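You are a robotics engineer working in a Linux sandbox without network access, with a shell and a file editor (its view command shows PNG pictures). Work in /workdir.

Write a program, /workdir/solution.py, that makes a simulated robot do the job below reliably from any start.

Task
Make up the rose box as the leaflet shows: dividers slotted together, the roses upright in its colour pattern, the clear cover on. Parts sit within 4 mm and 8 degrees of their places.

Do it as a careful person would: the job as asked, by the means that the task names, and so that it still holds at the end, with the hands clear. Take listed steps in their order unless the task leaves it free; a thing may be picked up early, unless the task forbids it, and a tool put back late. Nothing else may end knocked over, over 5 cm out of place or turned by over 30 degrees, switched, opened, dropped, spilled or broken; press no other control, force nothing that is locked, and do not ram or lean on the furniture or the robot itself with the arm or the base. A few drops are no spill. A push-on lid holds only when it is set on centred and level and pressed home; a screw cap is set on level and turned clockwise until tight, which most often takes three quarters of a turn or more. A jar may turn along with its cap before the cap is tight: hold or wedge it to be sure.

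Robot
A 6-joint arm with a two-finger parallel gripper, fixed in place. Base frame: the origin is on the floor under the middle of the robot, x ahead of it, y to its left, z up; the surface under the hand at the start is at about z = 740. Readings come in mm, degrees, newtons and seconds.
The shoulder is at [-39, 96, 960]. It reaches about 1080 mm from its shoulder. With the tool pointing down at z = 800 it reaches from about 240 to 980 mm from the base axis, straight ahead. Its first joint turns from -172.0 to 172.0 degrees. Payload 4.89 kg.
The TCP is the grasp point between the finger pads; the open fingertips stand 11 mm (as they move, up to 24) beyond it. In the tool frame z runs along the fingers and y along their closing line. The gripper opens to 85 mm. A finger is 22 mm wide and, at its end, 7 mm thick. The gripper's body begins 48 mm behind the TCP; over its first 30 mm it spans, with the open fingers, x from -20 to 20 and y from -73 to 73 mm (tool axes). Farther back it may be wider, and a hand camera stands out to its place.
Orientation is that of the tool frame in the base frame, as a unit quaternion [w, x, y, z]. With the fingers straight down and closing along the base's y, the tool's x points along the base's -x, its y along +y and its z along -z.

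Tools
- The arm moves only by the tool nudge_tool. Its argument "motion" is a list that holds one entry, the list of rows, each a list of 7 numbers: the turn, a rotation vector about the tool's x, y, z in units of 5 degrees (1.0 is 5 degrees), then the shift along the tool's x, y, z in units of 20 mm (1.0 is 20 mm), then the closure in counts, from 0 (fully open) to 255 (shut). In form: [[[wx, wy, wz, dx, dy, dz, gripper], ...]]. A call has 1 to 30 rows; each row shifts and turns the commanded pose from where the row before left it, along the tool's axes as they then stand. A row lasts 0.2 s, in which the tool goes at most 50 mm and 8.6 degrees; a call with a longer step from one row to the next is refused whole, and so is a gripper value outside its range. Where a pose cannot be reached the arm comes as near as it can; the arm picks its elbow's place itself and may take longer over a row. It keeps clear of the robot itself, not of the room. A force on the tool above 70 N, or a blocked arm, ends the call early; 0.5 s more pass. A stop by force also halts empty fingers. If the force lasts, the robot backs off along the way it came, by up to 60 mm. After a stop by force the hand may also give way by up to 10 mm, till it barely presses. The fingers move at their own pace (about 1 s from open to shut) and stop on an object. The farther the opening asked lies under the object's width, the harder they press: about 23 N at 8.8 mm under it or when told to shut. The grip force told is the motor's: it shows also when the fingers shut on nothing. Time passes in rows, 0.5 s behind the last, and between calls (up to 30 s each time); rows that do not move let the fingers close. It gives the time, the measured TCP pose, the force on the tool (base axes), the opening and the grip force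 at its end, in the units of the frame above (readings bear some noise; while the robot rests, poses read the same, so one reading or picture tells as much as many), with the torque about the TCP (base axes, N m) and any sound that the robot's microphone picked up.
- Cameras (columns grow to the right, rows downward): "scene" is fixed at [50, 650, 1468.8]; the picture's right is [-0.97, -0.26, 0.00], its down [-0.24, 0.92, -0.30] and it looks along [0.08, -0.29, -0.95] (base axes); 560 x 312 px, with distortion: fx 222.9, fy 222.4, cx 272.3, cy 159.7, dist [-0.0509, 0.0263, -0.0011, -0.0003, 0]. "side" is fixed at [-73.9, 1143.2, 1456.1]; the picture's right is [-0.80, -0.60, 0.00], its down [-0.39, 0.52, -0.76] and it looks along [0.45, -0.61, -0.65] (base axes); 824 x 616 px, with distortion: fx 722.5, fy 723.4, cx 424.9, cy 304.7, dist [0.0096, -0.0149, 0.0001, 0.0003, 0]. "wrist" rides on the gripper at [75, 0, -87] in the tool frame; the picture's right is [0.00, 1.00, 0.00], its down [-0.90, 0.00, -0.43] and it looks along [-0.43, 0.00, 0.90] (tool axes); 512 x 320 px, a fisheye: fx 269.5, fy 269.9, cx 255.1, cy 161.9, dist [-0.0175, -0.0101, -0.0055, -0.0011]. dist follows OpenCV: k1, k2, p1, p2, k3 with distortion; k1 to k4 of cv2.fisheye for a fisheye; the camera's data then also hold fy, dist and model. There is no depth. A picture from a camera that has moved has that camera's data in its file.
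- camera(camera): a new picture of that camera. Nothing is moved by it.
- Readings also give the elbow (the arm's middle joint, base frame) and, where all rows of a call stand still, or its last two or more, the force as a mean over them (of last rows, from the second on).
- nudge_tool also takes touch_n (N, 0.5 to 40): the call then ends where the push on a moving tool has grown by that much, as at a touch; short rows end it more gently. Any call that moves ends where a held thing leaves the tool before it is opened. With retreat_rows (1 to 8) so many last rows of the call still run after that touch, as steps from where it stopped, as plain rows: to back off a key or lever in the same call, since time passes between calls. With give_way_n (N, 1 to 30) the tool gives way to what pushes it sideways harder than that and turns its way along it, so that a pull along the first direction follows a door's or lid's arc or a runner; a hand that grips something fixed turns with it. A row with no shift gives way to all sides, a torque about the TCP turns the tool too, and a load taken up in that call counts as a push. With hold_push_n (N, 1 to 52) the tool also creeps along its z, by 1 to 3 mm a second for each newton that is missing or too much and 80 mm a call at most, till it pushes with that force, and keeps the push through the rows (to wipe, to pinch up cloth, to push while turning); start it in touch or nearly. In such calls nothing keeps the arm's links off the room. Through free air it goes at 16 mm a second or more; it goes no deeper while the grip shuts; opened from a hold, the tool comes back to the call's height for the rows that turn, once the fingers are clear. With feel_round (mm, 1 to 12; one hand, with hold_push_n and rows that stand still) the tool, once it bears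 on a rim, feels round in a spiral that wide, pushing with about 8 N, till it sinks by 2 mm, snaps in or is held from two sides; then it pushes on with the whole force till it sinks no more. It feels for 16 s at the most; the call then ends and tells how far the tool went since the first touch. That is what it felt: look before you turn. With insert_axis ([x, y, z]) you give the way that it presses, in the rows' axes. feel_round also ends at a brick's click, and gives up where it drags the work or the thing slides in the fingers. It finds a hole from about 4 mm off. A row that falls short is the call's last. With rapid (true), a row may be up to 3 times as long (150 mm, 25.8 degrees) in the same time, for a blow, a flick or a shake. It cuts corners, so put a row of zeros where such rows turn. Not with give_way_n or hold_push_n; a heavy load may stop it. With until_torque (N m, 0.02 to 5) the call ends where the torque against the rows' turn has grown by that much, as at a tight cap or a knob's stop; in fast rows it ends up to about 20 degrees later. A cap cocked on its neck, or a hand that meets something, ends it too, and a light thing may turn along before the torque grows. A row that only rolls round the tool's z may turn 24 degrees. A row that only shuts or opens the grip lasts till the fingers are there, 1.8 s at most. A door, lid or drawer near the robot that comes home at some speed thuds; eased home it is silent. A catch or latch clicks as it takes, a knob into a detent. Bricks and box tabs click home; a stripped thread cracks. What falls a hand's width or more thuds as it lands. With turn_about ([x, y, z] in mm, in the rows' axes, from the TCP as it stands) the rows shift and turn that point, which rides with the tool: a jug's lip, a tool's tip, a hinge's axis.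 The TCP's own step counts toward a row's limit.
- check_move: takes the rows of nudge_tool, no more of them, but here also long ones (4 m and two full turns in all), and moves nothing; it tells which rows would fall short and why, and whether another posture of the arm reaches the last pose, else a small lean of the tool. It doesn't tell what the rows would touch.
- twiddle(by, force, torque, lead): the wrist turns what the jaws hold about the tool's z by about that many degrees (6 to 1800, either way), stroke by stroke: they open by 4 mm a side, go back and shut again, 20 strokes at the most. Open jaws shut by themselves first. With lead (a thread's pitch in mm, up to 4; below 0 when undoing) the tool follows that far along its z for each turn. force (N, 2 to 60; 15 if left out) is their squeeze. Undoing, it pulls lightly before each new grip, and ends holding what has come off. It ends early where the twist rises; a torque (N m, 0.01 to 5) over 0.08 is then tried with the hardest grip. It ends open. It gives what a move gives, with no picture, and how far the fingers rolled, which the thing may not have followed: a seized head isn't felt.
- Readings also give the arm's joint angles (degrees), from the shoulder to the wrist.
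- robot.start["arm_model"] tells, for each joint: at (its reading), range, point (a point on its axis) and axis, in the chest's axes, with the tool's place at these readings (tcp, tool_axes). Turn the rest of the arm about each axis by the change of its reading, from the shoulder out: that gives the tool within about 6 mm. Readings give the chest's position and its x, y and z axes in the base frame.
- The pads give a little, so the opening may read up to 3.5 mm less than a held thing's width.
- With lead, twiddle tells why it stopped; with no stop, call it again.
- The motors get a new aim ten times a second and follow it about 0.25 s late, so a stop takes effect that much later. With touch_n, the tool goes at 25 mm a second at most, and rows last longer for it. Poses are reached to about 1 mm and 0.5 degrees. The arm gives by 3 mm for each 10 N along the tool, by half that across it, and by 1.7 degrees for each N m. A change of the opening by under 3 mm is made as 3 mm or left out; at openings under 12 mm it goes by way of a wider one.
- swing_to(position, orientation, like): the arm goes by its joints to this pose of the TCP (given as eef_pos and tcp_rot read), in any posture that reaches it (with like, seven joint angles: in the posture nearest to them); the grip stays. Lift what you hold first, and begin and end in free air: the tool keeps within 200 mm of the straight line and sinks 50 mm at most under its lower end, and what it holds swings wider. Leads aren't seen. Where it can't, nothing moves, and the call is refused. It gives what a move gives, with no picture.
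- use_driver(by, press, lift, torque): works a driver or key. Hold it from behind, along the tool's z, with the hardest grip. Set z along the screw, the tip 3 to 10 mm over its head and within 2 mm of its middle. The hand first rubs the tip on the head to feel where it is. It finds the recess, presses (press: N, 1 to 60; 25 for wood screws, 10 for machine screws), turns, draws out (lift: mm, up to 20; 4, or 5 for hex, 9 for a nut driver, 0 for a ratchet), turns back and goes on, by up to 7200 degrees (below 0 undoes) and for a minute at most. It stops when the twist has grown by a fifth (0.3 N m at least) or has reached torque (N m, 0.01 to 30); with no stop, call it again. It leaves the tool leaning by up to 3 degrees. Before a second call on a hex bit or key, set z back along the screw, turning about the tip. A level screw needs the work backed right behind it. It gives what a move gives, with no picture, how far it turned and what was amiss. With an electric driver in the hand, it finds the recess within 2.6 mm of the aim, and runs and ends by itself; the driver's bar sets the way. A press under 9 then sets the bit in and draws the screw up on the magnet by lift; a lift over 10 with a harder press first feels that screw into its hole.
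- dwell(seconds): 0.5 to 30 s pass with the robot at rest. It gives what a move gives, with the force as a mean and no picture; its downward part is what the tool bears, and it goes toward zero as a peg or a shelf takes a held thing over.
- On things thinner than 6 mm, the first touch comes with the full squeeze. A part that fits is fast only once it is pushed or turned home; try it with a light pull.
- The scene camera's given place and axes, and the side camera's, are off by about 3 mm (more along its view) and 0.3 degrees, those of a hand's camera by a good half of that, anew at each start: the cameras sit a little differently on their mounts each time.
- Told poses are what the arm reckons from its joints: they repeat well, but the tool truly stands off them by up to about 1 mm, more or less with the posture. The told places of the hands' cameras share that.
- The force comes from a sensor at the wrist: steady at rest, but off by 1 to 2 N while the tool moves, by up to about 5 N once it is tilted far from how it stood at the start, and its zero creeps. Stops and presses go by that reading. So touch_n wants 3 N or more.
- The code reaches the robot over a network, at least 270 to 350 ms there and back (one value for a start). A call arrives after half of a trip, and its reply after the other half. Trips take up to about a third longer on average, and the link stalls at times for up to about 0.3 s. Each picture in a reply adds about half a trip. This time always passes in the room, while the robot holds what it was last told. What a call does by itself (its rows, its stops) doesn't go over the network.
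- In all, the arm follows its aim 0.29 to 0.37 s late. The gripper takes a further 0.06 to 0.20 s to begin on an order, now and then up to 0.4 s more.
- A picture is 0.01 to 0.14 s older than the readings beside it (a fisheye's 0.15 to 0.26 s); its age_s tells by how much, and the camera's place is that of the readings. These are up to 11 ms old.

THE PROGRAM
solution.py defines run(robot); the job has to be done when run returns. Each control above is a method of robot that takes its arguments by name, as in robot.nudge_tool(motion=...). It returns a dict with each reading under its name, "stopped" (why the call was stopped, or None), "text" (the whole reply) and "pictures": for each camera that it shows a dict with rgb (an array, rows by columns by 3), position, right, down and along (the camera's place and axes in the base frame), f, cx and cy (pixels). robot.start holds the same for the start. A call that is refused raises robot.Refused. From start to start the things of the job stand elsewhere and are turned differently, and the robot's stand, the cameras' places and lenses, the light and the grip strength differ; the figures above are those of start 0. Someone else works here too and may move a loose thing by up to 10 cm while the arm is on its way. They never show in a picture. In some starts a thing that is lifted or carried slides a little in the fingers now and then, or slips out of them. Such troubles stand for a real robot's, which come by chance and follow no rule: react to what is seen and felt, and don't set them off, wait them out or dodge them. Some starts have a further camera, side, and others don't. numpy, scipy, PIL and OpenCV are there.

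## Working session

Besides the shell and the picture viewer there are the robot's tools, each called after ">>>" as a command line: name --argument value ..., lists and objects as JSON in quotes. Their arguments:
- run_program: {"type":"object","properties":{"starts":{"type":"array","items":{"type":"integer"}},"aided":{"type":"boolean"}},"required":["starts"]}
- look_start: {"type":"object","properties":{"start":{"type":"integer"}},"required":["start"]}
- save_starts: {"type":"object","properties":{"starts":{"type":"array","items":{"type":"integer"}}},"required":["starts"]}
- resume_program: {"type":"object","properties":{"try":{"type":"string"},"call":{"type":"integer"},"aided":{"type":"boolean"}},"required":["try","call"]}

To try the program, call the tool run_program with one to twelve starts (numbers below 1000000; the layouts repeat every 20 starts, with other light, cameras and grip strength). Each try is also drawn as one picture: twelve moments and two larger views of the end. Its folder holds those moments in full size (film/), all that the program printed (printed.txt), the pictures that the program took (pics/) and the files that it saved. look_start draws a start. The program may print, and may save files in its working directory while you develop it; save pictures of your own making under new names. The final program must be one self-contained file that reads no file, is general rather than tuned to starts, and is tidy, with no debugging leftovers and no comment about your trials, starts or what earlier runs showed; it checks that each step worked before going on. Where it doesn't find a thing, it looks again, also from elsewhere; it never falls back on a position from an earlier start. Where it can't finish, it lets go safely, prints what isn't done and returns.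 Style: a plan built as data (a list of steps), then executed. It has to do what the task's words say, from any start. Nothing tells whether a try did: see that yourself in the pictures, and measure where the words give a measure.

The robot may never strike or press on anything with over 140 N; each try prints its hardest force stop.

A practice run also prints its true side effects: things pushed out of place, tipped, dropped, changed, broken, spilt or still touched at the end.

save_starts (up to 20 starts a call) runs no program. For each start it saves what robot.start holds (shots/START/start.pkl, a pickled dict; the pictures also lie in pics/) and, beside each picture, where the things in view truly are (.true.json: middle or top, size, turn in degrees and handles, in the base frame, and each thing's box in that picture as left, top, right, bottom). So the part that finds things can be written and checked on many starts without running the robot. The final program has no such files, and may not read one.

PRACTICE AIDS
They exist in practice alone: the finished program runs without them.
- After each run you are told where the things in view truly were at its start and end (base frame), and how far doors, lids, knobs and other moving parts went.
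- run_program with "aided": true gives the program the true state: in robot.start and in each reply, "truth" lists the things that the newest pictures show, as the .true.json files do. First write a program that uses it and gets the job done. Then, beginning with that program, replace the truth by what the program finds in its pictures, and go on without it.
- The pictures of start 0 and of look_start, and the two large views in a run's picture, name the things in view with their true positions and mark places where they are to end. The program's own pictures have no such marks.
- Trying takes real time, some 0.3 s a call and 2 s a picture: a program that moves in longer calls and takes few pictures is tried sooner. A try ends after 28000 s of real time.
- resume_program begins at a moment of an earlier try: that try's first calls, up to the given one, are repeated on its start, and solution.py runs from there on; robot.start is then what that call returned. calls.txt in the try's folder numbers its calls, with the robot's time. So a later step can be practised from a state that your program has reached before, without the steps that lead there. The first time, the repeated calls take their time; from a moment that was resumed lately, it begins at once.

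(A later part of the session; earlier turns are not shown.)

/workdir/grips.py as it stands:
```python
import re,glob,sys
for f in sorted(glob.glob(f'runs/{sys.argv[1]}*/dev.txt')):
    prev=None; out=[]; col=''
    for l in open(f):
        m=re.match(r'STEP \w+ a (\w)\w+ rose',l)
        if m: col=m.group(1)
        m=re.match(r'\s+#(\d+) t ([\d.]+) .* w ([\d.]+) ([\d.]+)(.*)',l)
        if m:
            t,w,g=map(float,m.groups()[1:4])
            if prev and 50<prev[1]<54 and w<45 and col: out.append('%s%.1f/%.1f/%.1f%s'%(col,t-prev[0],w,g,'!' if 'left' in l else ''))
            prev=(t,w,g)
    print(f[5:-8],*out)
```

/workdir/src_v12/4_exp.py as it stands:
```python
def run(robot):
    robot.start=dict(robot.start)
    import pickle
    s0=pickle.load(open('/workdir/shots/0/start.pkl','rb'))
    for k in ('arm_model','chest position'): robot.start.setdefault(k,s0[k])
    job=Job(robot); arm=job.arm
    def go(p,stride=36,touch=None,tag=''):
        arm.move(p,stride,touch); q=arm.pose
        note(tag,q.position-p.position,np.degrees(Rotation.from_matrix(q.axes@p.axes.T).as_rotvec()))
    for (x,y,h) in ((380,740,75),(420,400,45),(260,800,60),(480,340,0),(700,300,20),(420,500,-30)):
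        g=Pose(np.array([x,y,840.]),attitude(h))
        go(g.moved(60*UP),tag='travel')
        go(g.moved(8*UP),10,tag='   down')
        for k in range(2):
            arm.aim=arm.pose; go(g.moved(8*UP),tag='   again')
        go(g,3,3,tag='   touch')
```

```bash
cd /workdir && sed -n 1,340p src/3_job.py
```

```text
# ---------------------------------------------------------------- the job

DIVIDER_BITE, DIVIDER_LEAD = 15.0, 80.0     # the grip's depth, and its distance from the near end
ROSE_OPEN, ROSE_GRIP = 52.0, 32.0           # paper roses bear only a light squeeze
ROSE_OPENINGS = (41.0, ROSE_OPEN)
NUDGES = (0, 0.9, -0.9, 1.8, -1.8, 0.4, -0.4, 2.7, -2.7)    # sideways tries at a slot

Held = namedtuple("Held", "origin opening check")


def rose_obstacle(head):
    return Obstacle(Place(*head[:2], 0), (0, 0), HEAD_RADIUS + 1, head[2] + 17)


def level_obstacle(z):
    return Obstacle(Place(0, 0, 0), (1e4, 1e4), 0, z)


def rose_pose(head, axes, bite):
    """The pose that has a rose's head between the pads, `bite` short of the fingertips."""
    return Pose(head - axes[:, 2] * (tip_length(ROSE_GRIP) - bite), axes)


def divider_pose(place, length, top, lean=0.0):
    """The pose that has an upright divider between the pads."""
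    axes = attitude(place.yaw, lean)
    tip = place.at(DIVIDER_LEAD - length / 2, 0, top - DIVIDER_BITE)
    return Pose(tip - axes[:, 2] * tip_length(DIVIDER_THICKNESS), axes)


class Job:
    """What is known of the work place, and the things that can be done there."""

    def __init__(self, robot):
        self.robot, self.arm = robot, Arm(robot)
        self.mount, self.tint = np.zeros(6), 1.0
        self.bench = self.box = self.cover = None
        self.views, self.dividers, self.roses, self.stale = [], [], [], True
        self.filled = set()             # the cells that have their rose
        self.held = None                # the part in the hand
        self.rack_grasp = None          # the pose in which the latest divider was picked up

    # ---- looking

    def look(self):
        picture = self.robot.camera(camera="wrist")["pictures"]["wrist"]
        return View(picture, self.mount, self.arm.pose, self.arm.width, self.tint)

    def look_from(self, pose, z=TRAVEL):
        if not self.held:
            self.arm.opening = WIDEST
        self.arm.travel(self.arm.within_reach(pose), z)
        return self.look()

    def look_down_on(self, point, z):
        """A view from straight above a point, or from as near to that as the arm gets."""
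        outward = self.arm.outward(point)
        poses = [camera_pose(np.array([*point[:2], z]), outward + by) for by in (0, 60, 100, 140)]
        return self.look_from(next(filter(self.arm.reaches, poses), poses[-1]), z)

    def box_candidates(self):
        """Points at which the box may be, from ever further looks."""
        arm = self.arm
        if self.box:
            yield self.box.at()[:2]
        else:
            yield from spot_box([View(picture) for picture in self.robot.start["pictures"].values()], arm.base)[:3]
        ahead = arm.outward(arm.pose.position)
        for by in (0, 50, -50, 100, -100):
            heading = np.clip(ahead + by, -130, 130)
            view = self.look_from(Pose(arm.base * [1, 1, 0] + 380 * direction(heading) + (SURVEY + 50) * UP,
                                       attitude(heading, 20)), SURVEY)
            scene = View(self.robot.camera(camera="scene")["pictures"]["scene"])
            yield from spot_box([view, scene], arm.base)[:2]

    def search_for_box(self):
        for point in self.box_candidates():
            pose = camera_pose(np.array([*point, SURVEY]), self.arm.outward(point))
            view = self.look_from(pose.moved(-110 * direction(pose.heading)), SURVEY)
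            fit = fit_mount([view], search_box(view, point))
            if fit:
                return fit[0].facing(self.box.yaw if self.box else self.arm.easier(fit[0], fit[0].yaw + 90) + 90)
        raise Setback("the box isn't to be seen")

    def find_box(self):
        """Find the box, and use its rim to learn how the hand's camera sits on its mount."""
        box = self.search_for_box()
        views = [self.look_from(Pose(box.at(z=z), attitude(box.yaw - 90 + by)), z)
                 for by, z in ((-90, 900), (0, 900), (90, 900), (0, 850))]
        fit = fit_mount(views, box)
        if not fit:
            raise Setback("the box's rim doesn't show in all views")
        (self.box, self.mount), self.tint = fit, measure_tint(views)
        self.bench = self.box
        note("box", self.box, "mount", self.mount)

    def measure_box(self, viewpoint, z):
        """Measure the box anew from the pose `viewpoint()`, and give that view."""
        for _ in range(4):
            view = self.look_from(viewpoint(), z)
            box = fit_box(view, self.box)
            note("  box", box)
            if box:
                self.box, shift = box, apart(box, self.box)
                if shift < 3:
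                    return view
            elif self.held:
                break
            else:
                self.box = self.search_for_box()
        raise Setback("the box isn't where it was")

    def look_into_box(self, along=0.0, across=50.0):
        return self.measure_box(lambda: camera_pose(self.box.at(0.7 * along, across + 30, TRAVEL), self.box.yaw - 90),
                                TRAVEL - 20)

    def in_box(self, point, margin=0.0):
        return bool(np.all(np.abs(self.box.local(point)) < np.add(RIM_HALF, margin)))

    def on_bench(self, point):
        """Whether a point lies before the leaflet, which stands behind the box."""
        return self.bench.local(point)[1] > -175

    def loose_dividers(self, view):
        return [blob for blob in spot_dividers(view) if self.on_bench(blob.place) and not self.in_box(blob.place, 20)
                and not (self.cover and apart(blob.place, self.cover) < 130)]

    def survey(self, wide=False):
        """Look over the work place along the box's long axis and note where the parts are."""
        if self.views:
            self.look_into_box()
        spots = [(along, 80) for along in (-330, -150, 30, 210, 390)]
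        if wide:
            spots += [(570, 80), *((along, -50) for along in (540, 380, 220, 60, -100, -260, -420)), (-510, 80),
                      *((along, 190) for along in (-330, -150, 30, 210, 390))]
        self.views, self.dividers, self.roses, self.stale = [], [], [], False
        for spot in spots:
            point = self.bench.at(*spot, SURVEY)
            heading = self.arm.easier(point, self.bench.yaw)
            self.views.append(self.look_from(Pose(point + 15 * direction(heading), attitude(heading)), SURVEY))
        seen = [(apart(rose.head, view.position), rose) for view in self.views for rose in spot_roses(view)
                if self.on_bench(rose.head)]
        for _, rose in sorted(seen, key=lambda entry: entry[0]):
            if all(apart(rose.head, other.head) > 32 for other in self.roses):
                self.roses.append(rose)
        self.cover = search_cover(self.views, self.box, 650)
        blobs = [blob for view in self.views for blob in self.loose_dividers(view)]
        for blob in sorted(blobs, key=lambda blob: 2 * blob.width - blob.length):
            if all(apart(blob.place, other) > 70 for other in self.dividers):
                self.dividers.append(blob.place)
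        note("survey", self.dividers, self.cover, len(self.roses), [(r.colour[0], r.head[:2].round()) for r in self.roses])

    def searching(self, find):
        """The result of `find()`, with a new and then a wider survey as long as it gives none."""
        for wide in (False, True) if self.stale else (None, False, True):
            if wide is not None:
                self.survey(wide)
            found = find()
            if found:
                return found
        raise Setback("the part isn't to be seen")

    def obstacles(self, but=None):
        """All that stands on the table, but for the rose whose head is at `but`."""
        a, b = RIM_HALF
        things = [Obstacle(self.box, RIM_HALF, 0, FLOOR + DIVIDER_HEIGHT)]
        things += [Obstacle(self.box.shifted(side * a, 0), (0, b), WALL + 2.5, RIM) for side in (-1, 1)]
        things += [Obstacle(self.box.shifted(0, side * b), (a, 0), WALL + 2.5, RIM) for side in (-1, 1)]
        heads = [rose.head for rose in self.roses] + [self.box.at(*cell, FLOOR + HEAD_HEIGHT) for cell in self.filled]
        things += [rose_obstacle(head) for head in heads if but is None or apart(head, but) > 28]
        if self.cover:
            things += [Obstacle(self.cover, COVER_HALF, 2, MAT + COVER_HEIGHT)]
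        return things

    # ---- handling

    def take(self, pose, opening, grip, check):
        """Go down to a pose from just above it, shut to `grip` and see with `check()` that the part is held."""
        arm = self.arm
        if arm.move(pose, 5, touch=4):
            raise Setback("the fingers met something on the way down")
        for width in (grip, grip - 3):
            arm.set_opening(width)
            if check():
                self.held = Held(arm.aim, opening, check)
                return
        arm.set_opening(opening)
        raise Setback("the fingers hold nothing")

    def check_hold(self):
        if not self.held.check():
            raise Setback("the part has slipped out of the fingers")

    def let_go(self):
        self.arm.set_opening(self.held.opening)
        self.held = None
        self.arm.move(self.arm.within_reach(self.arm.aim.moved(40 * UP)), 14)

    def recover(self):
        """Put back what the hand still holds and get it clear."""
        arm, self.stale = self.arm, True
        for _ in range(3):
            try:
                if self.held and self.held.check():
                    arm.rise(arm.aim.position[2] + 40, 10)
                    arm.travel(arm.within_reach(self.held.origin.moved(65 * UP)), COVER_TRAVEL, 25)
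                    arm.move(self.held.origin, 4, touch=5)
                if self.held:
                    self.let_go()
                return arm.rise(TRAVEL)
            except Setback:
                continue

    # ---- the dividers

    def measure_divider(self, near, length):
        """The place of an upright divider of this length about `near`, seen along its plane, or None."""
        top = MAT + DIVIDER_HEIGHT
        for aside in (0, 40, -80, 0, 0):
            near = near.facing(self.arm.outward(near))
            view = self.look_from(camera_pose(near.at(-100, 0, TRAVEL + 10), near.yaw))
            blobs = self.loose_dividers(view)
            note("  blobs", blobs)
            if not blobs:
                return None
            fitting = [blob.place for blob in blobs if abs(blob.length - length) < 14 and blob.width < 22]
            if not fitting:
                near = max(blobs, key=lambda blob: blob.length).place.shifted(0, aside)
                continue
            near = min(fitting, key=lambda place: apart(place, near)).facing(view.pose.heading)
            if abs(near.local(view.position)[1]) < 30 and abs(wrap(near.yaw - view.pose.heading)) < 4:
                line = fit_top_edge(view, near, top, (8 - length / 2, length / 2 - 30), 5)
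                place = line and fit_near_end(view, line, length, top, 8)
                if place and abs(place.local(view.position)[1]) < 8:
                    self.dividers = [place] + [other for other in self.dividers if apart(other, place) > 30]
                    return place
                near = place or near
        return None

    def find_divider(self, length):
        return next(filter(None, (self.measure_divider(near, length) for near in self.dividers)), None)

    def slot_divider(self, length, along, across):
        """See to it that a divider stands in its slot, down on the floor of the box."""
        def slot():
            place = self.box.shifted(along, across, 0 if length == LONG else 90)
            return place.facing(self.arm.outward(place))

        top = FLOOR + DIVIDER_HEIGHT
        if not (self.stale and fit_top_edge(self.look_into_box(along, across), slot(), top, (-60, 60), 4)):
            self.move_divider(self.searching(lambda: self.find_divider(length)), length, slot)
        proud = self.press_home(slot(), top)
        if proud > 2.5:
            self.take_divider(divider_pose(slot(), length, top + proud))
            self.held = self.held._replace(origin=self.rack_grasp)
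        if abs(proud) > 2.5:
            raise Setback("the divider isn't down in its slot")

    def take_divider(self, grasp):
        arm = self.arm
        arm.opening = 16
        arm.travel(grasp.moved(30 * UP), TRAVEL - 20)
        self.take(grasp, 16, 0, lambda: 1.2 < arm.width < 5)

    def move_divider(self, place, length, slot):
        """Take the divider at `place`, measure it in the hand and slot it in at `slot()`."""
        arm, top = self.arm, MAT + DIVIDER_HEIGHT
        note("divider", place)
        lean = next((lean for lean in (0, 8, 16)
                     if arm.reaches(*(divider_pose(where, length, top + 60, lean) for where in (place, slot())))), 24)
        self.take_divider(divider_pose(place, length, top, lean))
        grasp = self.rack_grasp = arm.pose
        arm.move(arm.aim.moved(35 * UP), 10)
        view = self.measure_box(lambda: grasp.carrying(place, slot().shifted(-12)).moved(70 * UP), TRAVEL - 20)
        self.check_hold()
        top += view.pose.position[2] - grasp.position[2]
        held = place_in_hand(place, grasp, view.pose)
        line = fit_top_edge(view, held, top, (4 - length / 2, DIVIDER_LEAD - 22 - length / 2), 3)
        measured = line and fit_near_end(view, line, length, top, 7)
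        note("  held", held, measured)
        if not measured:
            raise Setback("the divider has shifted in the hand")
        measured = measured.shifted(-length / 2, 0, (held.yaw - measured.yaw) / 2).shifted(length / 2)
        self.insert(view.pose.carrying(measured, slot()).moved((FLOOR + DIVIDER_HEIGHT - top) * UP), slot(), length)
        box = fit_box(self.look(), self.box, walls=2)
        note("  seated in", box)
        if not box:
            raise Setback("the box isn't where it was")
        self.let_go()

    def insert(self, seat, slot, length):
        """Dip the near end into the box and slide it up to its wall, then feel each end into its slot."""
        arm, corner, side = self.arm, slot.at(-length / 2, 0, FLOOR), direction(slot.yaw + 90)
        mouth = FLOOR + SLOT_DEPTH[length]

        def pose(z, rise=0.0, near=0.0, far=0.0, gap=0.0):
            """The near end's foot at height `z`, the far end `rise` higher, each so far to the side."""
            tilted = seat.turned(-side, np.degrees(rise / length), corner)
            swung = tilted.turned(UP, np.degrees((far - near) / length), corner)
            return swung.moved(gap * direction(slot.yaw) + near * side + (z - FLOOR) * UP)

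        arm.move(pose(RIM + 6, 12, gap=1.5), 20)
        if arm.move(pose(RIM - 6, 12, gap=1.5), 3, touch=4):
            raise Setback("the divider met the rim")
        arm.move(pose(RIM - 6, 12, gap=-0.8), 1.2, touch=6)
        for near in NUDGES:
            arm.move(pose(RIM - 6, 0, near, near, -0.4), 3, touch=5)
            if not arm.move(pose(mouth - 7, 10, near, near, 0.2), 3, touch=3.5) and abs(arm.force[2]) < 4:
                break
        else:
            raise Setback("the divider's near end doesn't find its slot")
        for far in np.add(near, NUDGES):
            if far != near:
                arm.move(pose(mouth - 7, 12, near, far, 0.2), 4)
            arm.move(pose(FLOOR - 2, 0, near, far), 3, touch=5)
            note("  insert", near, far, arm.pose.position - seat.position, arm.force)
            if arm.pose.position[2] < seat.position[2] + 5:
                return
        raise Setback("the divider's far end doesn't find its slot")

    def press_home(self, place, top):
        """Press with the shut fingertips, and give how far above `top` they meet the part."""
        arm = self.arm
        for lean in (0, 8, 16, 24):
            axes = attitude(place.yaw, lean)
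            pose = Pose(place.at(z=top + 11 * np.sin(np.radians(lean))) - tip_length(0) * axes[:, 2], axes)
            if arm.reaches(pose):
                break
        arm.opening = 0
        arm.travel(arm.within_reach(pose.moved(32 * UP)), arm.aim.position[2])
        arm.move(pose.moved(-5 * UP), 5, touch=6)
        proud = arm.pose.position[2] - pose.position[2]
        note("  pressed", proud)
        arm.move(arm.aim.moved(30 * UP), 15)
        return proud

    # ---- the roses
```

```bash
cd /workdir && sed -n 340,660p src/3_job.py; cat src/9_dev.py src/4_exp.py build.sh exp.sh show.sh lab.py
```

```text
    def rose_grip(self, head, lean, bite, obstacles):
        """The reachable pose at an upright rose that leaves the fingers the most room, or None."""
        arm, best = self.arm, (-np.inf, None)
        for by in range(0, 360, 15):
            pose = rose_pose(head, attitude(self.box.yaw + by, lean), bite)
            if arm.reaches(pose, pose.moved(45 * UP)):
                room = clearances(pose, ROSE_OPENINGS, obstacles)
                merit = np.minimum(room, 9).sum() - abs(wrap(pose.heading - arm.outward(head))) / 150
                if room.min() > 1.5 and merit > best[0]:
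                    best = merit, pose
        return best[1]

    def measure_rose(self, guess):
        """Measure a rose from above and from aside; None if none of its colour is there."""
        for _ in range(3):
            above = self.look_down_on(guess.head, TRAVEL - 25)
            seen = spot_roses(above)
            self.roses = [rose for rose in self.roses if apart(rose.head, guess.head) > 30
                          and all(apart(rose.head, other.head) > 30 for other in seen)]
            self.roses += [rose for rose in seen if self.on_bench(rose.head) and not self.in_filled_cell(rose.head)]
            like = [rose for rose in self.roses if rose.colour == guess.colour
                    and any(rose is other for other in seen) and apart(rose.head, guess.head) < 120]
            if not like:
                return None
            rose = min(like, key=lambda rose: apart(rose.head, guess.head))
            if apart(rose.head, guess.head) < 20:
                aside = self.look_from(above.pose.moved(-60 * direction(above.pose.heading)), TRAVEL - 25)
                second = fit_head(aside, rose.colour, rose.head)
                if second is not None:
                    head, miss = cross_sights([above, aside], [rose.head, second])
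                    note("  rose", rose.colour, rose.head, head, miss)
                    if miss < 2 and TABLE + 12 < head[2] < RIM + 50:
                        return Rose(rose.colour, head, fit_axis([above, aside], head))
            guess = rose
        return None

    def in_filled_cell(self, point):
        return any(apart(point, self.box.at(*cell)) < 20 for cell in self.filled)

    def find_rose(self, colour):
        """A loose rose of this colour; one that has fallen into the box goes first."""
        tried = []
        while True:
            guesses = [rose for rose in self.roses if rose.colour == colour and not self.in_filled_cell(rose.head)
                       and all(apart(rose.head, point) > 20 for point in tried)]
            if not guesses:
                return None
            guess = min(guesses, key=lambda rose: apart(rose.head, self.box))
            tried.append(guess.head)
            rose = self.measure_rose(guess)
            if rose:
                return rose

    def take_rose(self, rose, pose):
        arm = self.arm
        arm.opening = ROSE_OPEN
        arm.travel(pose.moved(38 * UP), TRAVEL - 25)
        self.take(pose, ROSE_OPEN - 2, ROSE_GRIP, lambda: arm.grip > 0.7)
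        self.roses = [other for other in self.roses if apart(other.head, rose.head) > 28]
        arm.move(arm.within_reach(arm.aim.moved(45 * UP)), 15)
        self.check_hold()

    def put_rose(self, colour, pose, head):
        """Set the held rose down, which the given pose brings with its head to `head`."""
        arm = self.arm
        arm.travel(pose.moved(62 * UP), TRAVEL - 20)
        self.check_hold()
        arm.move(pose.moved(12 * UP), 5, touch=3.5) or arm.move(pose.moved(-0.5 * UP), 3, touch=3.5)
        note("  put", arm.pose.position - pose.position, arm.width, arm.grip)
        if arm.pose.position[2] > pose.position[2] + 14:
            raise Setback("the rose met something on the way down")
        self.let_go()
        self.roses.append(Rose(colour, head, UP))

    def free_spot(self):
        """A bare point of the mat, well away from everything, at which the arm moves freely."""
        grid = Grid(self.box, 600, 5.0)
        points = grid.at(MAT)
        bare = np.max([view.sample(is_mat(view) * view.clear, points) for view in self.views], 0) > 0.5
        room = cv2.distanceTransform(cv2.morphologyEx(np.uint8(bare), cv2.MORPH_CLOSE, np.ones((3, 3))), cv2.DIST_L2, 3) * grid.cell
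        apart_from = np.min([obstacle.distance(points) for obstacle in self.obstacles()], 0)
        radius = np.linalg.norm(grid.xy - self.arm.base[:2], axis=-1)
        merit = np.minimum(np.minimum(room * 2, apart_from), 90) - 0.3 * np.maximum(np.abs(radius - 620) - 100, 0)
        spot = points.reshape(-1, 3)[np.where(room > 30, merit, -1e3).argmax()]
        note("  spot", spot, merit.max())
        return spot

    def stand_up(self, rose):
        """Stand a fallen rose on a free spot; one that is hard to get at is first laid down there."""
        arm, azimuth = self.arm, bearing(rose.axis)
        spot, tilt = self.free_spot(), np.degrees(np.arccos(rose.axis[2]))
        others = self.obstacles(rose.head)
        ground = [level_obstacle(max(rose.head[2] - HEAD_HEIGHT, TABLE if rose.head[2] < MAT + 17 else MAT))]

        def usable(pose, obstacles):
            return (arm.reaches(pose, pose.moved(45 * UP)) and pose.axes[2, 2] < -0.6
                    and clearances(pose, ROSE_OPENINGS, obstacles).min() > 2)

        grasps = [rose_pose(rose.head, attitude(azimuth + by + flip, lean), 8)
                  for by in (0, 15, -15, 30, -30, 50, -50) for flip in (180, 0) for lean in range(-45, 46, 5)]
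        grasps = [pose for pose in grasps if usable(pose, others + ground)]
        note("  stand up", azimuth, tilt, len(grasps))
        for end_tilt, height in ((0, HEAD_HEIGHT), (LYING_TILT, HEAD_RADIUS + 0.5)):
            head = spot + height * UP
            spins = range(0, 360, 20) if end_tilt == 0 else [arm.outward(spot) + 180 + by - azimuth for by in (0, 30, -30)]
            ways = [(grasp, grasp.turned(direction(azimuth - 90), tilt - end_tilt, rose.head)
                     .turned(UP, spin, rose.head).moved(head - rose.head)) for grasp in grasps for spin in spins]
            ways.sort(key=lambda way: max(way[0].axes[2, 2], way[1].axes[2, 2]) + abs(way[1].axes[2, 1])
                      + abs(arm.posture(way[1])[1]) / 2000)
            for grasp, goal in ways:
                if usable(goal, others + [level_obstacle(MAT)]):
                    self.take_rose(rose, grasp)
                    arm.rise(TRAVEL)
                    self.put_rose(rose.colour, goal, head)
                    return
        raise Setback("the fallen rose can't be got at")

    def rose_in_cell(self, colour, cell):
        """Look into a cell, note whether its rose stands in the middle, and give the rose, if any."""
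        view = self.look_into_box(*cell)
        middle = self.box.at(*cell, FLOOR + HEAD_HEIGHT)
        head = fit_in_cell(view, colour, middle)
        note("  in cell", cell, None if head is None else self.box.local(head) - cell)
        self.filled.discard(cell)
        if head is None:
            return None
        self.roses = [rose for rose in self.roses if apart(rose.head, head) > 28]
        if apart(head, middle) < 2.6:
            self.filled.add(cell)
        return Rose(colour, head, UP)

    def set_rose(self, colour, along, across):
        """See to it that a rose of this colour stands in the middle of a cell."""
        cell = (along, across)
        for attempt in range(8):
            rose = (attempt or self.stale or cell in self.filled) and self.rose_in_cell(colour, cell)
            if cell in self.filled:
                return
            rose = rose or self.searching(lambda: self.find_rose(colour))
            if rose.axis[2] < 0.97:
                self.stand_up(rose)
            else:
                self.move_rose(rose, cell)
        raise Setback("the rose doesn't get into its place")

    def move_rose(self, rose, cell):
        def target():
            return self.box.at(*cell, FLOOR + HEAD_HEIGHT)

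        rest = min((TABLE, FLOOR if self.in_box(rose.head) else MAT), key=lambda z: abs(z + HEAD_HEIGHT - rose.head[2]))
        head = np.array([*rose.head[:2], np.clip(rest + HEAD_HEIGHT, rose.head[2] - 3, rose.head[2] + 3)])
        for lean, bite in [(lean, bite) for lean in (0, 8, 16, 24, 32) for bite in (5, 1, -1.5)]:
            source, goal = (self.rose_grip(point, lean, bite, self.obstacles(head)) for point in (head, target()))
            if source and goal:
                break
        else:
            raise Setback("there is no way to grip the rose")
        note("  grip", lean, bite, source.heading, goal.heading)
        self.take_rose(rose, source)
        self.look_into_box(cell[0])
        goal = self.rose_grip(target(), lean, bite, self.obstacles())
        if not goal:
            raise Setback("the cell can't be got at")
        self.put_rose(rose.colour, goal, target())

    # ---- the cover

    def find_cover(self):
        """The cover's place and the height of its top, seen from two sides."""
        guess = self.cover
        if not guess:
            return None
        outward = self.arm.outward(guess)
        views = [self.look_from(camera_pose(guess.at(z=SURVEY - 20) - 70 * direction(outward + by), outward + by), SURVEY - 20)
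                 for by in (90, -90)]
        self.cover = search_cover(views, guess, 270)
        fit = self.cover and fit_cover(views, self.cover, MAT + COVER_HEIGHT, 8, 6)
        note("cover", self.cover, fit)
        return fit if fit and apart(fit[0], guess) < 40 else None

    def cover_grasp(self, cover, top, across=False, lean=0, back=0.0, skew=0.0):
        """A pose at the bow, which is gripped across its width or else over its length."""
        heading = self.arm.easier(cover, cover.yaw + (90 if across else 0))
        point = cover.at() - back * direction(heading)
        axes = attitude(heading - skew * np.sign(wrap(heading - self.arm.outward(cover))), lean)
        tip = tip_length(BOW if across else KNOT)
        position = point - axes[:, 2] * (tip - 8)
        position[2] = top + 3.5 + tip * np.cos(np.radians(lean)) + 11 * np.sin(np.radians(lean))
        return Pose(position, axes)

    def take_cover(self, pose, across):
        arm, width = self.arm, BOW if across else KNOT
        arm.opening = opening = min(width + 30, WIDEST)
        arm.travel(pose.moved(30 * UP), TRAVEL)
        self.take(pose, opening, 0, lambda: abs(arm.width - width) < 8)

    def put_cover_on(self):
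        """See to it that the cover sits down on the box."""
        for _ in range(6):
            cover, top = self.searching(self.find_cover)
            if apart(cover, self.box) < 6 and abs(top - LEDGE - COVER_HEIGHT) < 3.5:
                return
            ways = sorted(((across, lean) for lean in range(0, 46, 5) for across in (False, True)),
                          key=lambda way: way[1] + 25 * way[0])
            way = next((way for way in ways if self.arm.reaches(self.cover_grasp(cover, top + 30, *way),
                                                                self.cover_grasp(self.box, top + 60, *way))), None)
            note("  way", way)
            if way:
                self.move_cover(cover, top, way)
            else:
                self.draw_cover_near(cover, top)
        raise Setback("the cover doesn't get onto the box")

    def move_cover(self, cover, top, way):
        """Take the cover by its bow, measure it in the hand and feel it down over the box."""
        arm = self.arm
        self.take_cover(self.cover_grasp(cover, top, *way), way[0])
        grasp = arm.pose
        lift = COVER_TRAVEL - 27 - top
        arm.move(arm.within_reach(arm.aim.moved(25 * UP)), 8)

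        def above_box():
            pose = self.cover_grasp(self.box, top + lift, *way)
            return pose.moved(-(60 - way[1] * 3) * direction(pose.heading))

        view = self.measure_box(above_box, grasp.position[2] + lift)
        self.check_hold()
        held = place_in_hand(cover, grasp, view.pose)
        top += view.pose.position[2] - grasp.position[2]
        fit = fit_cover([view], held, top, 6, 0.5)
        note("  held", held, top, fit)
        if not fit:
            raise Setback("the cover has shifted in the hand")
        seat = view.pose.carrying(fit[0], self.box.facing(fit[0].yaw)).moved((LEDGE + COVER_HEIGHT - top) * UP)
        arm.move(seat.at_height(view.pose.position[2]), 15)
        for radius, angle in [(0, 0)] + [(radius, angle) for radius in (2, 4) for angle in (0, 180, 90, 270, 45, 225, 135, 315)]:
            aside = seat.moved(radius * direction(self.box.yaw + angle))
            arm.move(aside.moved((RIM - LEDGE + 6) * UP), 5, touch=6)
            arm.move(aside.moved(-4 * UP), 3, touch=7)
            note("  lowered", radius, angle, arm.pose.position - seat.position, arm.force)
            if arm.pose.position[2] < seat.position[2] + 8:
                self.let_go()
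                self.cover = self.box
                return
        raise Setback("the cover doesn't go down over the box")

    def draw_cover_near(self, cover, top):
        """Take the near end of the bow of a far cover and set the cover down a little nearer."""
        arm = self.arm
        ways = [(across, lean, 0 if across else 24, skew)
                for skew in (0, 8, 16, 24) for lean in (35, 45) for across in (False, True)]
        way = next((way for way in ways if arm.reaches(self.cover_grasp(cover, top + 15, *way))), None)
        note("  draw near", way)
        if not way:
            raise Setback("the cover is out of reach")
        self.take_cover(self.cover_grasp(cover, top, *way), way[0])
        outward = arm.outward(cover)
        spin = np.clip(wrap(outward - arm.aim.heading), -25, 25)
        rim = np.array([point for line in rim_lines(self.box) for point in np.linspace(*line, 12)]) * [1, 1, 0]
        goals = [Place(*(cover.at() - 70 * direction(outward + by))[:2], cover.yaw + part * spin)
                 for by in (0, 20, -20, 40, -40) for part in (1, 0)]
        goal = max(goals, key=lambda place: min(Obstacle(place, COVER_HALF, 0, 0).distance(rim).min(), 30))
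        arm.move(arm.aim.carrying(cover, goal).moved(2 * UP), 6, touch=20)
        self.let_go()
        self.cover = goal

    def withdraw(self):
        self.recover()
        self.arm.rise(SURVEY)


# ---------------------------------------------------------------- the plan

Step = namedtuple("Step", "name action arguments")
HALF = PITCH / 2
PATTERN = {
    "white": [(-HALF, 0), (HALF, 0)],
    "pink": [(-HALF, -PITCH), (HALF, -PITCH), (-3 * HALF, 0), (3 * HALF, 0), (-HALF, PITCH), (HALF, PITCH)],
    "red": [(along, across) for across in (-PITCH, PITCH) for along in (-3 * HALF, 3 * HALF)],
}
PLAN = [
    Step("find the box", Job.find_box, ()),
    Step("find the parts", Job.survey, ()),
    *(Step("slot in a long divider", Job.slot_divider, (LONG, 0, across)) for across in (-HALF, HALF)),
    *(Step("slot in a short divider", Job.slot_divider, (SHORT, along, 0)) for along in (0, -PITCH, PITCH)),
    *(Step(f"set a {colour} rose", Job.set_rose, (colour, *cell)) for colour, cells in PATTERN.items() for cell in cells),
    *(Step(f"check a {colour} rose", Job.set_rose, (colour, *cell)) for colour, cells in PATTERN.items() for cell in cells),
    Step("put the cover on", Job.put_cover_on, ()),
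]
ATTEMPTS = 4


def carry_out(job, step):
    for _ in range(ATTEMPTS):
        try:
            note("STEP", step.name, step.arguments)
            step.action(job, *step.arguments)
            return True
        except Setback as setback:
            note("SETBACK", setback)
            print(f"{step.name}: {setback}"[:120])
            job.recover()
    return False


def run(robot):
    job = Job(robot)
    for index, step in enumerate(PLAN):
        if not carry_out(job, step):
            print("Not done:", "; ".join(step.name for step in PLAN[index:])[:100])
            break
    job.withdraw()


import json as _json, traceback as _tb
np.set_printoptions(suppress=True,precision=2,linewidth=220)
_F=open('dev.txt','w')
def note(*a):
    def f(x):
        if isinstance(x,Place): return 'P(%.1f,%.1f,%.2f)'%tuple(x)
        if isinstance(x,(float,np.floating)): return '%.2f'%x
        if isinstance(x,(list,tuple)): return '('+' '.join(f(y) for y in x)+')'
        return str(x)
    print(*[f(x) for x in a],file=_F,flush=True)
class _Log:
    def __init__(s,r): s._r=r; s.start=r.start; s.Refused=r.Refused; s.n=0; s.last=r.start; s.f=open('log.jsonl','w'); s.truth=r.start.get('truth')
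    def __getattr__(s,name):
        def call(**kw):
            r=getattr(s._r,name)(**kw); s.n+=1
            if 'truth' in r: s.truth=r['truth']
            if 'eef_pos' in r:
                s.last=r
                extra={k:v for k,v in kw.items() if k!='motion'}
                note('   #%d'%s.n,'t',r['t'],str(r['eef_pos']),'F',str(r['contact_force']),'M',str(r['moment']),'w',r['gripper_width'],r['finger_force'],extra or '',(r['stopped'] or '')[:120], str([l for l in r['text'].split('\n') if 'sound' in l or 'short' in l or 'felt' in l] or ''))
            if name=='camera':
                p=r['pictures'][kw['camera']]
                s.f.write(_json.dumps({'n':s.n,'cam':kw['camera'],'pos':[float(x) for x in p['position']],'eef':s.last['eef_pos'],'rot':s.last['tcp_rot'],'w':s.last['gripper_width'],'truth':r.get('truth'),'mount':[float(x) for x in _JOB[0].mount] if _JOB else [0]*6})+'\n'); s.f.flush()
                note('   #%d'%s.n,'picture',kw['camera'])
            return r
        return call
_JOB=[]
_init=Job.__init__
def _i(self,*a,**k): _init(self,*a,**k); _JOB[:]=[self]
Job.__init__=_i
_run=run
def run(robot):
    try: _run(_Log(robot))
    except Exception:
        note(_tb.format_exc()); raise
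def run(robot):
    robot.start=dict(robot.start)
    import pickle
    s0=pickle.load(open('/workdir/shots/1/start.pkl','rb'))
    for k in ('arm_model','chest position'): robot.start.setdefault(k,s0[k])
    job=Job(robot); arm=job.arm; arm.opening=52
    R=[(614.3,196.7,14.7),(596.6,127.1,0),(596.9,301.6,0),(552.5,258.2,0),(508.8,301.8,30)]
    for k,(x,y,h) in enumerate(R):
        p=rose_pose(np.array([x,y,789.]),attitude(h),5 if k%2==0 else 1)
        if k:
            arm.travel(p.moved(38*UP),875); arm.move(p,5,4)
        out=[]
        for rep in range(3):
            t=arm.reading['t']; arm.set_opening(44,41,38)
            out.append('| %.1f/%.1f(%.1f)%s'%(arm.width,arm.grip,arm.reading['t']-t,'!' if arm.reading['stopped'] else ''))
            try:
                arm.move(p.moved(70*UP+60*direction(45)),36,via=[p.moved(70*UP)]); out.append('%.1f/%.1f'%(arm.width,arm.grip))
                if rep==2: job.look()
                arm.move(p.moved(70*UP),36)
                arm.move(p,8,4); out.append('%.1f/%.1f'%(arm.width,arm.grip))
            except Setback as e:
                out.append(str(e)[:40]); break
            arm.set_opening(50)
        print(*out)
        arm.set_opening(52); arm.move(arm.aim.at_height(860),20)
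cat src/1_core.py src/2_see.py src/3_job.py src/9_dev.py > solution.py && python3 -m py_compile solution.py
cat src/1_core.py src/2_see.py src/3_job.py src/4_exp.py src/9_dev.py > solution.py && python3 -m py_compile solution.py
# usage: show.sh run  -> condensed log
grep -v "^   #" runs/$1/dev.txt | grep -v "blobs\|^  box" | cut -c1-${2:-150}
import json, glob, pickle, numpy as np, cv2, sys
from PIL import Image
np.set_printoptions(suppress=True,precision=2,linewidth=220)
exec(open('src/1_core.py').read()); exec(open('src/2_see.py').read())
def loadpic(f):
    d=json.load(open(f[:-4]+'.json')); d['rgb']=np.array(Image.open(f).convert('RGB')); return d
def views(run,mount=np.zeros(6)):
    fs=sorted(glob.glob(f'runs/{run}/pics/*_wrist.png'))
    fs=[f for f in fs if not f.endswith('000_wrist.png')]
    L=[json.loads(l) for l in open(f'runs/{run}/log.jsonl')]
    L=[l for l in L if l['cam']=='wrist']
    out=[]
    for f,l in zip(fs[-len(L):],L):
        w,x,y,z=l['rot']
        v=View(loadpic(f),np.array(l.get('mount',mount),float),Pose(np.array(l['eef']),Rotation.from_quat([x,y,z,w]).as_matrix()),l['w']); v.file=f; v.log=l
        out.append(v)
    t=measure_tint(out[:5])
    for v in out: v.rgb=np.float32(v.rgb/t); v.tint=t
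    return out
def truth(s):
    T={}
    for f in glob.glob(f'shots/{s}/**/*.true.json',recursive=True):
        d=json.load(open(f))
        for t in (d if isinstance(d,list) else d.get('things',[])): T[t['name']]=t
    return T
def save(ims,out,cols=2,scale=1):
    ims=[np.clip(i,0,255).astype(np.uint8) for i in ims]
    ims=[np.dstack([i]*3) if i.ndim==2 else i for i in ims]
    h=max(i.shape[0] for i in ims); w=max(i.shape[1] for i in ims)
    W=np.zeros((h*((len(ims)+cols-1)//cols),w*cols,3),np.uint8)
    for k,i in enumerate(ims): W[(k//cols)*h:(k//cols)*h+i.shape[0],(k%cols)*w:(k%cols)*w+i.shape[1]]=i
    Image.fromarray(W).resize((int(W.shape[1]*scale),int(W.shape[0]*scale)),Image.LANCZOS).save(out)
MOUNTS={0:[0.05,1.24,1.49,.2,-.17,-.03],6:[1.14,-.12,.29,.2,.15,.03],9:[.33,1.94,2.45,.1,-.18,-.02],15:[.53,-1.12,.91,.15,-.15,-.01],16:[1.38,-.38,-1.82,.03,-.34,-.02]}
```

```bash
cd /workdir && ls runs && ls runs/013_start47 && sh show.sh 013_start47 110 | head -60; python3 grips.py 013
```

```text
002_start0
003_start0
004_start0
005_start0
005_start10
005_start15
005_start16
005_start6
005_start9
006_start0
007_start0
008_start0
009_start0
010_start0
011_start0
012_start0
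012_start15
012_start6
012_start9
013_start21
013_start25
013_start26
013_start30
013_start32
013_start36
013_start43
013_start47
014_start21
015_start21
calls.txt
dev.txt
film
film.png
log.jsonl
pics
printed.txt
solution.py
STEP find the box ()
box P(425.2,425.1,89.99) mount [ 0.83 -0.37 -1.03  0.15  0.01  0.01]
STEP find the parts ()
survey (P(515.1,688.9,88.21) P(434.9,704.4,89.60) P(195.2,373.8,91.01)) P(456.2,93.1,123.00) 12 ((p [324. 741.
STEP slot in a long divider (231.00 0 -29.00)
divider P(518.0,709.5,90.03)
  held P(454.3,412.8,90.03) P(453.8,412.9,90.16)
  insert 0 0.00 [-0.33 -0.01  0.  ] [ 0.2 -0.3  1. ]
  seated in P(424.9,424.8,90.08)
  pressed -0.42
STEP slot in a long divider (231.00 0 29.00)
divider P(544.3,709.7,90.00)
  held P(396.0,412.7,90.00) P(395.7,412.5,90.16)
  insert 0 0.00 [-0.05  0.29  0.  ] [-0.3 -1.5  3.7]
  seated in P(425.1,424.9,90.05)
  pressed -0.42
STEP slot in a short divider (173.00 0 0)
divider P(492.2,709.5,89.96)
  held P(413.1,424.8,0.07) P(413.2,424.9,0.31)
  insert 0 0.00 [0.17 0.68 0.5 ] [-0.2  0.   1.4]
  seated in P(424.9,425.7,89.79)
  pressed -0.42
STEP slot in a short divider (173.00 -58.00 0)
divider P(466.1,709.5,-270.04)
  held P(413.1,367.1,-359.93) P(413.6,367.7,-359.80)
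  insert 0 0.00 [-0.79 -0.42  0.5 ] [0.3 0.5 0.9]
  seated in P(424.3,425.3,89.88)
  pressed -0.52
STEP slot in a short divider (173.00 58.00 0)
divider P(439.8,709.3,90.07)
  held P(412.8,483.7,0.23) P(413.4,483.3,0.21)
  insert 0 0.00 [-0.26  0.19  0.4 ] [0.6 0.8 1.2]
  seated in P(424.2,425.6,89.90)
  pressed -0.62
STEP set a white rose (white -29.00 0)
  rose white [386.29 802.32 789.  ] [386.31 802.33 788.65] 0.02
  grip 0 5 74.65 44.65
  put [-0.32  0.36  0.33] 32.80 2.70
  in cell (-29.00 0) [ 1.11 -0.08]
STEP set a white rose (white 29.00 0)
  rose white [262.02 740.58 789.  ] [261.87 740.59 790.19] 0.12
  grip 0 5 44.95 59.95
  put [ 0.23 -0.16  0.43] 32.80 1.90
  in cell (29.00 0) [ 0.75 -0.75]
STEP set a pink rose (pink -29.00 -58.00)
  rose pink [235.87 548.94 789.  ] [235.8  548.97 788.07] 0.08
  grip 0 5 74.94 -0.06
  put [0.39 0.38 0.23] 33.20 2.50
  in cell (-29.00 -58.00) [-0.63 -0.61]
STEP set a pink rose (pink 29.00 -58.00)
  rose pink [261.95 616.38 789.  ] [261.86 616.41 790.41] 0.08
  grip 0 5 44.92 -0.08
  put [-0.49  0.32 -0.07] 33.20 2.10
  in cell (29.00 -58.00) [0.38 0.24]
STEP set a pink rose (pink -87.00 0)
  rose pink [308.36 677.93 789.  ] [308.05 678.04 788.68] 0.33
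  grip 0 5 75.02 -269.98
  put [-0.44 -0.48  0.33] 33.20 2.80
  in cell (-87.00 0) [-1.13  1.06]
STEP set a pink rose (pink 87.00 0)
013_start21 w1.6/33.1/3.5 w1.6/33.1/3.7 p2.6/36.3/10.4! p2.2/41.7/0.0! p2.3/35.5/10.2! p1.7/30.4/2.9 p2.1/32.4/1.8! p2.4/35.5/7.2! p1.5/32.8/2.5 p2.2/32.8/1.0! p2.5/33.1/1.2! p1.5/33.5/3.1 r1.6/33.5/3.7 r1.6/32.0/0.1 r2.4/31.6/4.3 r1.5/33.1/2.5 r1.5/33.5/3.8
013_start25 w1.7/32.9/2.8 w1.7/33.1/3.4 p1.6/33.1/3.2 p1.7/32.9/2.4 p1.7/33.1/2.1 p1.7/32.9/2.5 p1.6/33.1/2.2 p1.7/32.9/2.9 r1.7/33.6/3.0 r1.7/33.1/2.7 r1.5/32.9/3.1 r1.7/33.6/2.9
013_start26 w1.7/33.5/4.2 w2.3/33.3/3.3 p1.5/33.5/3.7 p1.6/34.1/3.5 p2.4/33.3/3.0 p1.6/33.5/3.7 p1.6/32.5/0.0 p1.6/34.1/3.9 p1.5/34.1/3.7 r2.2/34.1/3.2 r2.3/33.5/3.3 r2.3/34.1/3.7 r1.5/33.5/3.2
013_start30 w1.6/33.5/3.6 w1.6/34.1/4.3 p1.5/34.1/3.4 p1.7/33.5/3.6 p1.6/34.3/4.4 p2.3/33.5/4.0 p1.5/33.5/2.9 p1.8/33.5/3.2 r1.5/34.1/3.6 r1.6/34.1/3.9 r1.8/34.1/3.8 r1.6/33.5/4.1 r1.5/33.5/3.5
013_start32 w1.9/33.1/3.7
013_start36
013_start43 w1.7/32.8/2.8 w1.6/32.8/3.0 p1.8/33.6/3.0 p1.6/32.8/2.6 p1.8/33.3/2.5 p1.8/33.3/2.6 p1.6/32.8/3.0 p1.8/33.3/2.3 p1.8/33.3/2.6 r1.7/33.6/3.3 r1.6/32.8/1.9 r1.5/33.3/3.1 r1.6/32.8/2.8
013_start47 w1.7/33.2/2.9 w1.7/33.2/3.4 p1.6/33.6/3.2 p1.8/33.2/2.9 p1.6/33.2/2.7 p1.9/32.8/2.5 p1.7/33.2/2.3 p1.6/32.8/2.3 r1.9/33.2/2.0 r1.7/33.2/2.2 r1.6/33.6/3.2 r1.7/33.6/3.7
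```

View /workdir/start0/pics/000_side.png

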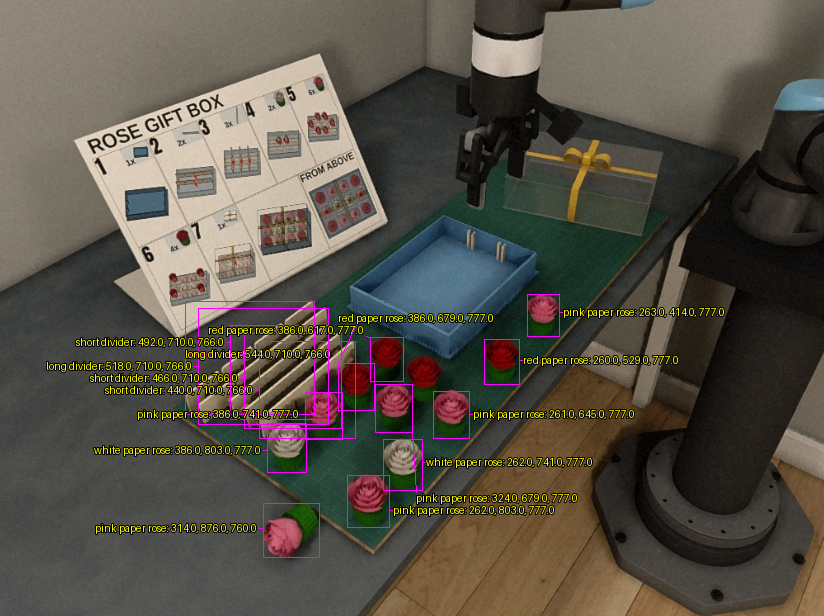

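```bash
cd /workdir && cat runs/014_start21/printed.txt | cut -c1-330; echo; cat runs/015_start21/printed.txt | cut -c1-300; grep -c SETBACK runs/013_*/dev.txt; grep -n "set a white" runs/013_start47/dev.txt | head -2; grep -n -B3 -A22 "STEP set a white rose (white -29" runs/013_start47/dev.txt | head -40 | cut -c1-170
```

```text
37:37.8/0.6(2.2)! 37:37.8/0.3(1.1) 37:37.8/0.8(1.2) up 37.8/0.9 dn 37.8/0.5
46:46.0/0.1(1.4) 43:42.9/0.0(1.7) 40:40.6/0.9(1.8) 37:35.9/2.1(1.3) 37:35.9/1.6(1.2) 37:35.9/1.4(1.1) up 35.5/1.3 dn 35.5/2.0
46:45.6/0.0(1.3) 43:42.9/0.0(1.7) 40:40.6/1.4(1.8) 37:35.5/1.0(1.5) 34:37.8/7.7(1.8)! 34:34.3/1.4(1.1) 34:34.3/1.9(1.2) up 34.3/1.1 dn 34.3/1.4
44:44.1/0.1(1.3) 41:41.3/0.5(1.8) 38:36.7/1.6(1.6) 35:35.9/1.6(1.8)! 32:28.5/17.8(1.3) 32:32.4/1.6(0.8)! 32:32.4/1.6(1.1) up 32.4/0.9 dn 32.4/0.9
35:33.1/3.1(1.6) 35:33.1/3.3(1.1) 35:33.1/1.9(1.1) up 33.1/2.1 dn 33.1/2.8

| 36.3/1.8(2.1) 36.3/1.6 35.9/1.8 | 36.3/2.0(1.9) 35.9/0.8 35.9/1.7 | 36.3/2.4(1.7) 35.9/1.5 35.9/1.6
| 39.4/1.5(2.3)! 38.6/0.8 38.6/1.0 | 36.7/2.2(2.0) 36.3/0.6 stopped in row 2: the held thing left th
| 39.4/1.3(2.3)! 37.8/0.1 37.8/0.0 | 37.8/0.1(1.8) 37.8/0.0 37.8/0.0 | 37.8/0.1(1.8) 37.8/0.0 37.8/0.0
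| 36.7/2.1(2.1) 36.7/0.9 stopped in row 9: the held thing left th
| 37.1/1.1(1.9) 37.1/1.1 37.1/1.6 | 36.7/1.2(2.2) 36.7/1.4 36.7/1.6 | 37.4/0.5(1.9) 37.4/1.0 37.4/1.0
runs/013_start21/dev.txt:6
runs/013_start25/dev.txt:4
runs/013_start26/dev.txt:6
runs/013_start30/dev.txt:0
runs/013_start32/dev.txt:4
runs/013_start36/dev.txt:4
runs/013_start43/dev.txt:2
runs/013_start47/dev.txt:0
177:STEP set a white rose (white -29.00 0)
203:STEP set a white rose (white 29.00 0)
174-   #127 t 234.70 [424.5, 483.1, 811.6] F [0.2, 0.5, 1.3] M [-0.06, -0.02, 0.03] w 0.00 18.60 {'touch_n': 6} stopped in row 8: the force on the tool changed by as much
175-  pressed -0.62
176-   #128 t 236.10 [424.0, 483.0, 841.7] F [0.8, 0.2, 0.0] M [-0.03, 0.07, 0.02] w 0.00 23.50   
177:STEP set a white rose (white -29.00 0)
178-   #129 t 239.50 [282.1, 812.6, 875.0] F [0.1, 0.4, -0.2] M [-0.06, 0.0, 0.0] w 85.20 0.10   
179-   #130 picture wrist
180-   #131 t 242.60 [340.3, 862.9, 874.9] F [0.1, 0.2, 0.5] M [-0.04, 0.0, 0.03] w 85.20 0.10   
181-   #132 picture wrist
182-   #133 t 244.80 [377.8, 815.2, 875.3] F [0.5, 0.3, 0.5] M [-0.09, 0.03, 0.0] w 85.20 0.20   
183-   #134 picture wrist
184-  rose white [386.29 802.32 789.  ] [386.31 802.33 788.65] 0.02
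185-  grip 0 5 74.65 44.65
186-   #135 t 248.40 [387.2, 802.6, 845.6] F [0.5, 1.1, 0.4] M [-0.15, 0.02, 0.02] w 52.00 0.00   
187-   #136 t 251.00 [386.6, 802.4, 807.4] F [0.2, 0.0, 0.3] M [-0.01, 0.03, 0.04] w 52.00 0.10 {'touch_n': 4}  
188-   #137 t 252.70 [386.5, 802.3, 808.5] F [0.0, 0.3, 3.0] M [-0.05, 0.04, 0.03] w 33.20 2.90   
189-   #138 t 254.40 [386.6, 802.2, 852.1] F [0.1, 0.7, 0.6] M [-0.11, 0.0, 0.0] w 32.80 2.30   
190-   #139 t 258.20 [417.2, 404.8, 900.8] F [-0.3, 0.7, 0.4] M [-0.12, -0.05, -0.01] w 32.80 2.00   
191-   #140 picture wrist
192-  box P(424.0,425.2,89.90)
193-   #141 t 261.60 [423.1, 396.1, 875.0] F [0.3, 0.3, 0.5] M [-0.04, 0.02, 0.02] w 32.80 2.50   
194-   #142 t 264.80 [423.7, 396.4, 824.6] F [0.3, 0.5, 0.4] M [-0.11, 0.04, 0.0] w 32.80 2.00 {'touch_n': 3.5}  
195-   #143 t 266.80 [423.6, 396.6, 812.9] F [0.2, 1.1, 2.4] M [-0.19, 0.07, 0.03] w 32.80 2.70 {'touch_n': 3.5}  
196-  put [-0.32  0.36  0.33] 32.80 2.70
197-   #144 t 268.40 [423.2, 396.5, 811.5] F [-0.1, 0.9, 0.7] M [-0.14, -0.02, 0.03] w 50.00 0.10   
198-   #145 t 270.10 [423.1, 396.6, 851.6] F [0.0, 0.7, 0.1] M [-0.1, -0.01, -0.01] w 50.00 0.10   
199-   #146 t 272.80 [468.9, 404.4, 899.2] F [0.2, 0.7, 0.2] M [-0.13, 0.0, 0.01] w 84.80 0.10   
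```

```bash
cd /workdir && python3 - <<'E'
import json
L=[json.loads(l) for l in open('runs/013_start47/log.jsonl')]
T={}
for l in L:
    if l['n']<135:
        for t in l['truth'] or []:
            if 'rose' in t['name']: T[(round(t['centre'][0]/10),round(t['centre'][1]/10))]=t
for t in T.values(): print(t['name'],t['centre'],t['size'],t.get('tilt'))
E
sed -n 126,131p runs/013_start47/calls.txt | cut -c1-150; grep -n "left" runs/013_start21/dev.txt | cut -c1-200
```

```text
red paper rose [274.0, 460.0, 777.0] [43.0, 43.0, 56.0] 0
pink paper rose [386.0, 741.0, 777.0] [43.0, 43.0, 56.0] 0
pink paper rose [236.0, 549.0, 777.0] [43.0, 43.0, 56.0] 0
red paper rose [386.0, 617.0, 777.0] [43.0, 43.0, 56.0] 0
pink paper rose [308.0, 678.0, 777.0] [43.0, 43.0, 56.0] 0
white paper rose [262.0, 741.0, 777.0] [43.0, 43.0, 56.0] 0
white paper rose [386.0, 803.0, 777.0] [43.0, 43.0, 56.0] 0
pink paper rose [262.0, 617.0, 777.0] [43.0, 43.0, 56.0] 0
red paper rose [386.0, 679.0, 777.0] [43.0, 43.0, 56.0] 0
pink paper rose [324.0, 741.0, 777.0] [43.0, 43.0, 56.0] 0
pink paper rose [262.0, 803.0, 777.0] [43.0, 43.0, 56.0] 0
126 231.9 s nudge_tool
127 234.7 s nudge_tool
128 236.1 s nudge_tool
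129 239.5 s nudge_tool
130 239.9 s camera
131 242.6 s nudge_tool
239:   #173 t 302.50 [614.7, 196.7, 807.2] F [0.6, 0.7, -0.2] M [-0.08, 0.09, 0.0] w 36.30 10.40  stopped in row 1: the held thing left the tool; the commanded pose is now the measured one 
263:   #190 t 331.50 [596.6, 126.8, 807.4] F [1.3, 0.6, -0.6] M [-0.08, 0.2, -0.01] w 41.70 0.00  stopped in row 1: the held thing left the tool; the commanded pose is now the measured one 
288:   #208 t 362.00 [596.8, 301.2, 807.0] F [1.1, 0.9, -0.1] M [-0.1, 0.15, 0.02] w 35.50 10.20  stopped in row 1: the held thing left the tool; the commanded pose is now the measured one 
289:   #209 t 363.40 [596.6, 300.9, 852.2] F [-0.4, 0.5, -1.0] M [-0.06, -0.05, 0.01] w 32.40 0.20  stopped in row 3: the held thing left the tool; the commanded pose is now the measured one 
290:SETBACK stopped in row 3: the held thing left the tool; the commanded pose is now the measured one
323:   #235 t 406.20 [778.4, 149.0, 893.3] F [1.0, 0.5, -0.8] M [-0.04, 0.15, -0.02] w 32.40 0.10  stopped in row 10: the held thing left the tool; the commanded pose is now the measured one 
324:SETBACK stopped in row 10: the held thing left the tool; the commanded pose is now the measured one
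354:   #258 t 445.10 [716.2, 202.3, 808.0] F [1.3, 0.5, -1.3] M [-0.05, 0.21, 0.01] w 32.40 1.80  stopped in row 1: the held thing left the tool; the commanded pose is now the measured one 
378:   #275 t 481.10 [553.0, 258.4, 807.4] F [1.3, 0.2, -0.2] M [-0.02, 0.19, 0.0] w 35.50 7.20  stopped in row 1: the held thing left the tool; the commanded pose is now the measured one 
379:   #276 t 482.50 [552.9, 258.5, 852.9] F [1.0, 0.4, -0.7] M [-0.02, 0.15, 0.0] w 32.00 0.10  stopped in row 3: the held thing left the tool; the commanded pose is now the measured one 
380:SETBACK stopped in row 3: the held thing left the tool; the commanded pose is now the measured one
418:   #306 t 535.60 [784.3, 168.2, 812.3] F [1.0, 0.2, 1.1] M [-0.01, 0.12, 0.0] w 32.40 2.20 {'touch_n': 3.5} stopped in row 5: the held thing left the tool; the commanded pose is now the measured o
419:SETBACK stopped in row 5: the held thing left the tool; the commanded pose is now the measured one
453:   #333 t 587.20 [552.2, 259.4, 807.3] F [0.9, 0.3, -0.3] M [-0.03, 0.13, 0.01] w 32.80 1.00  stopped in row 1: the held thing left the tool; the commanded pose is now the measured one 
494:   #362 t 639.40 [508.7, 301.2, 807.9] F [1.3, 0.3, -0.3] M [-0.04, 0.19, 0.01] w 33.10 1.20  stopped in row 1: the held thing left the tool; the commanded pose is now the measured one 
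```

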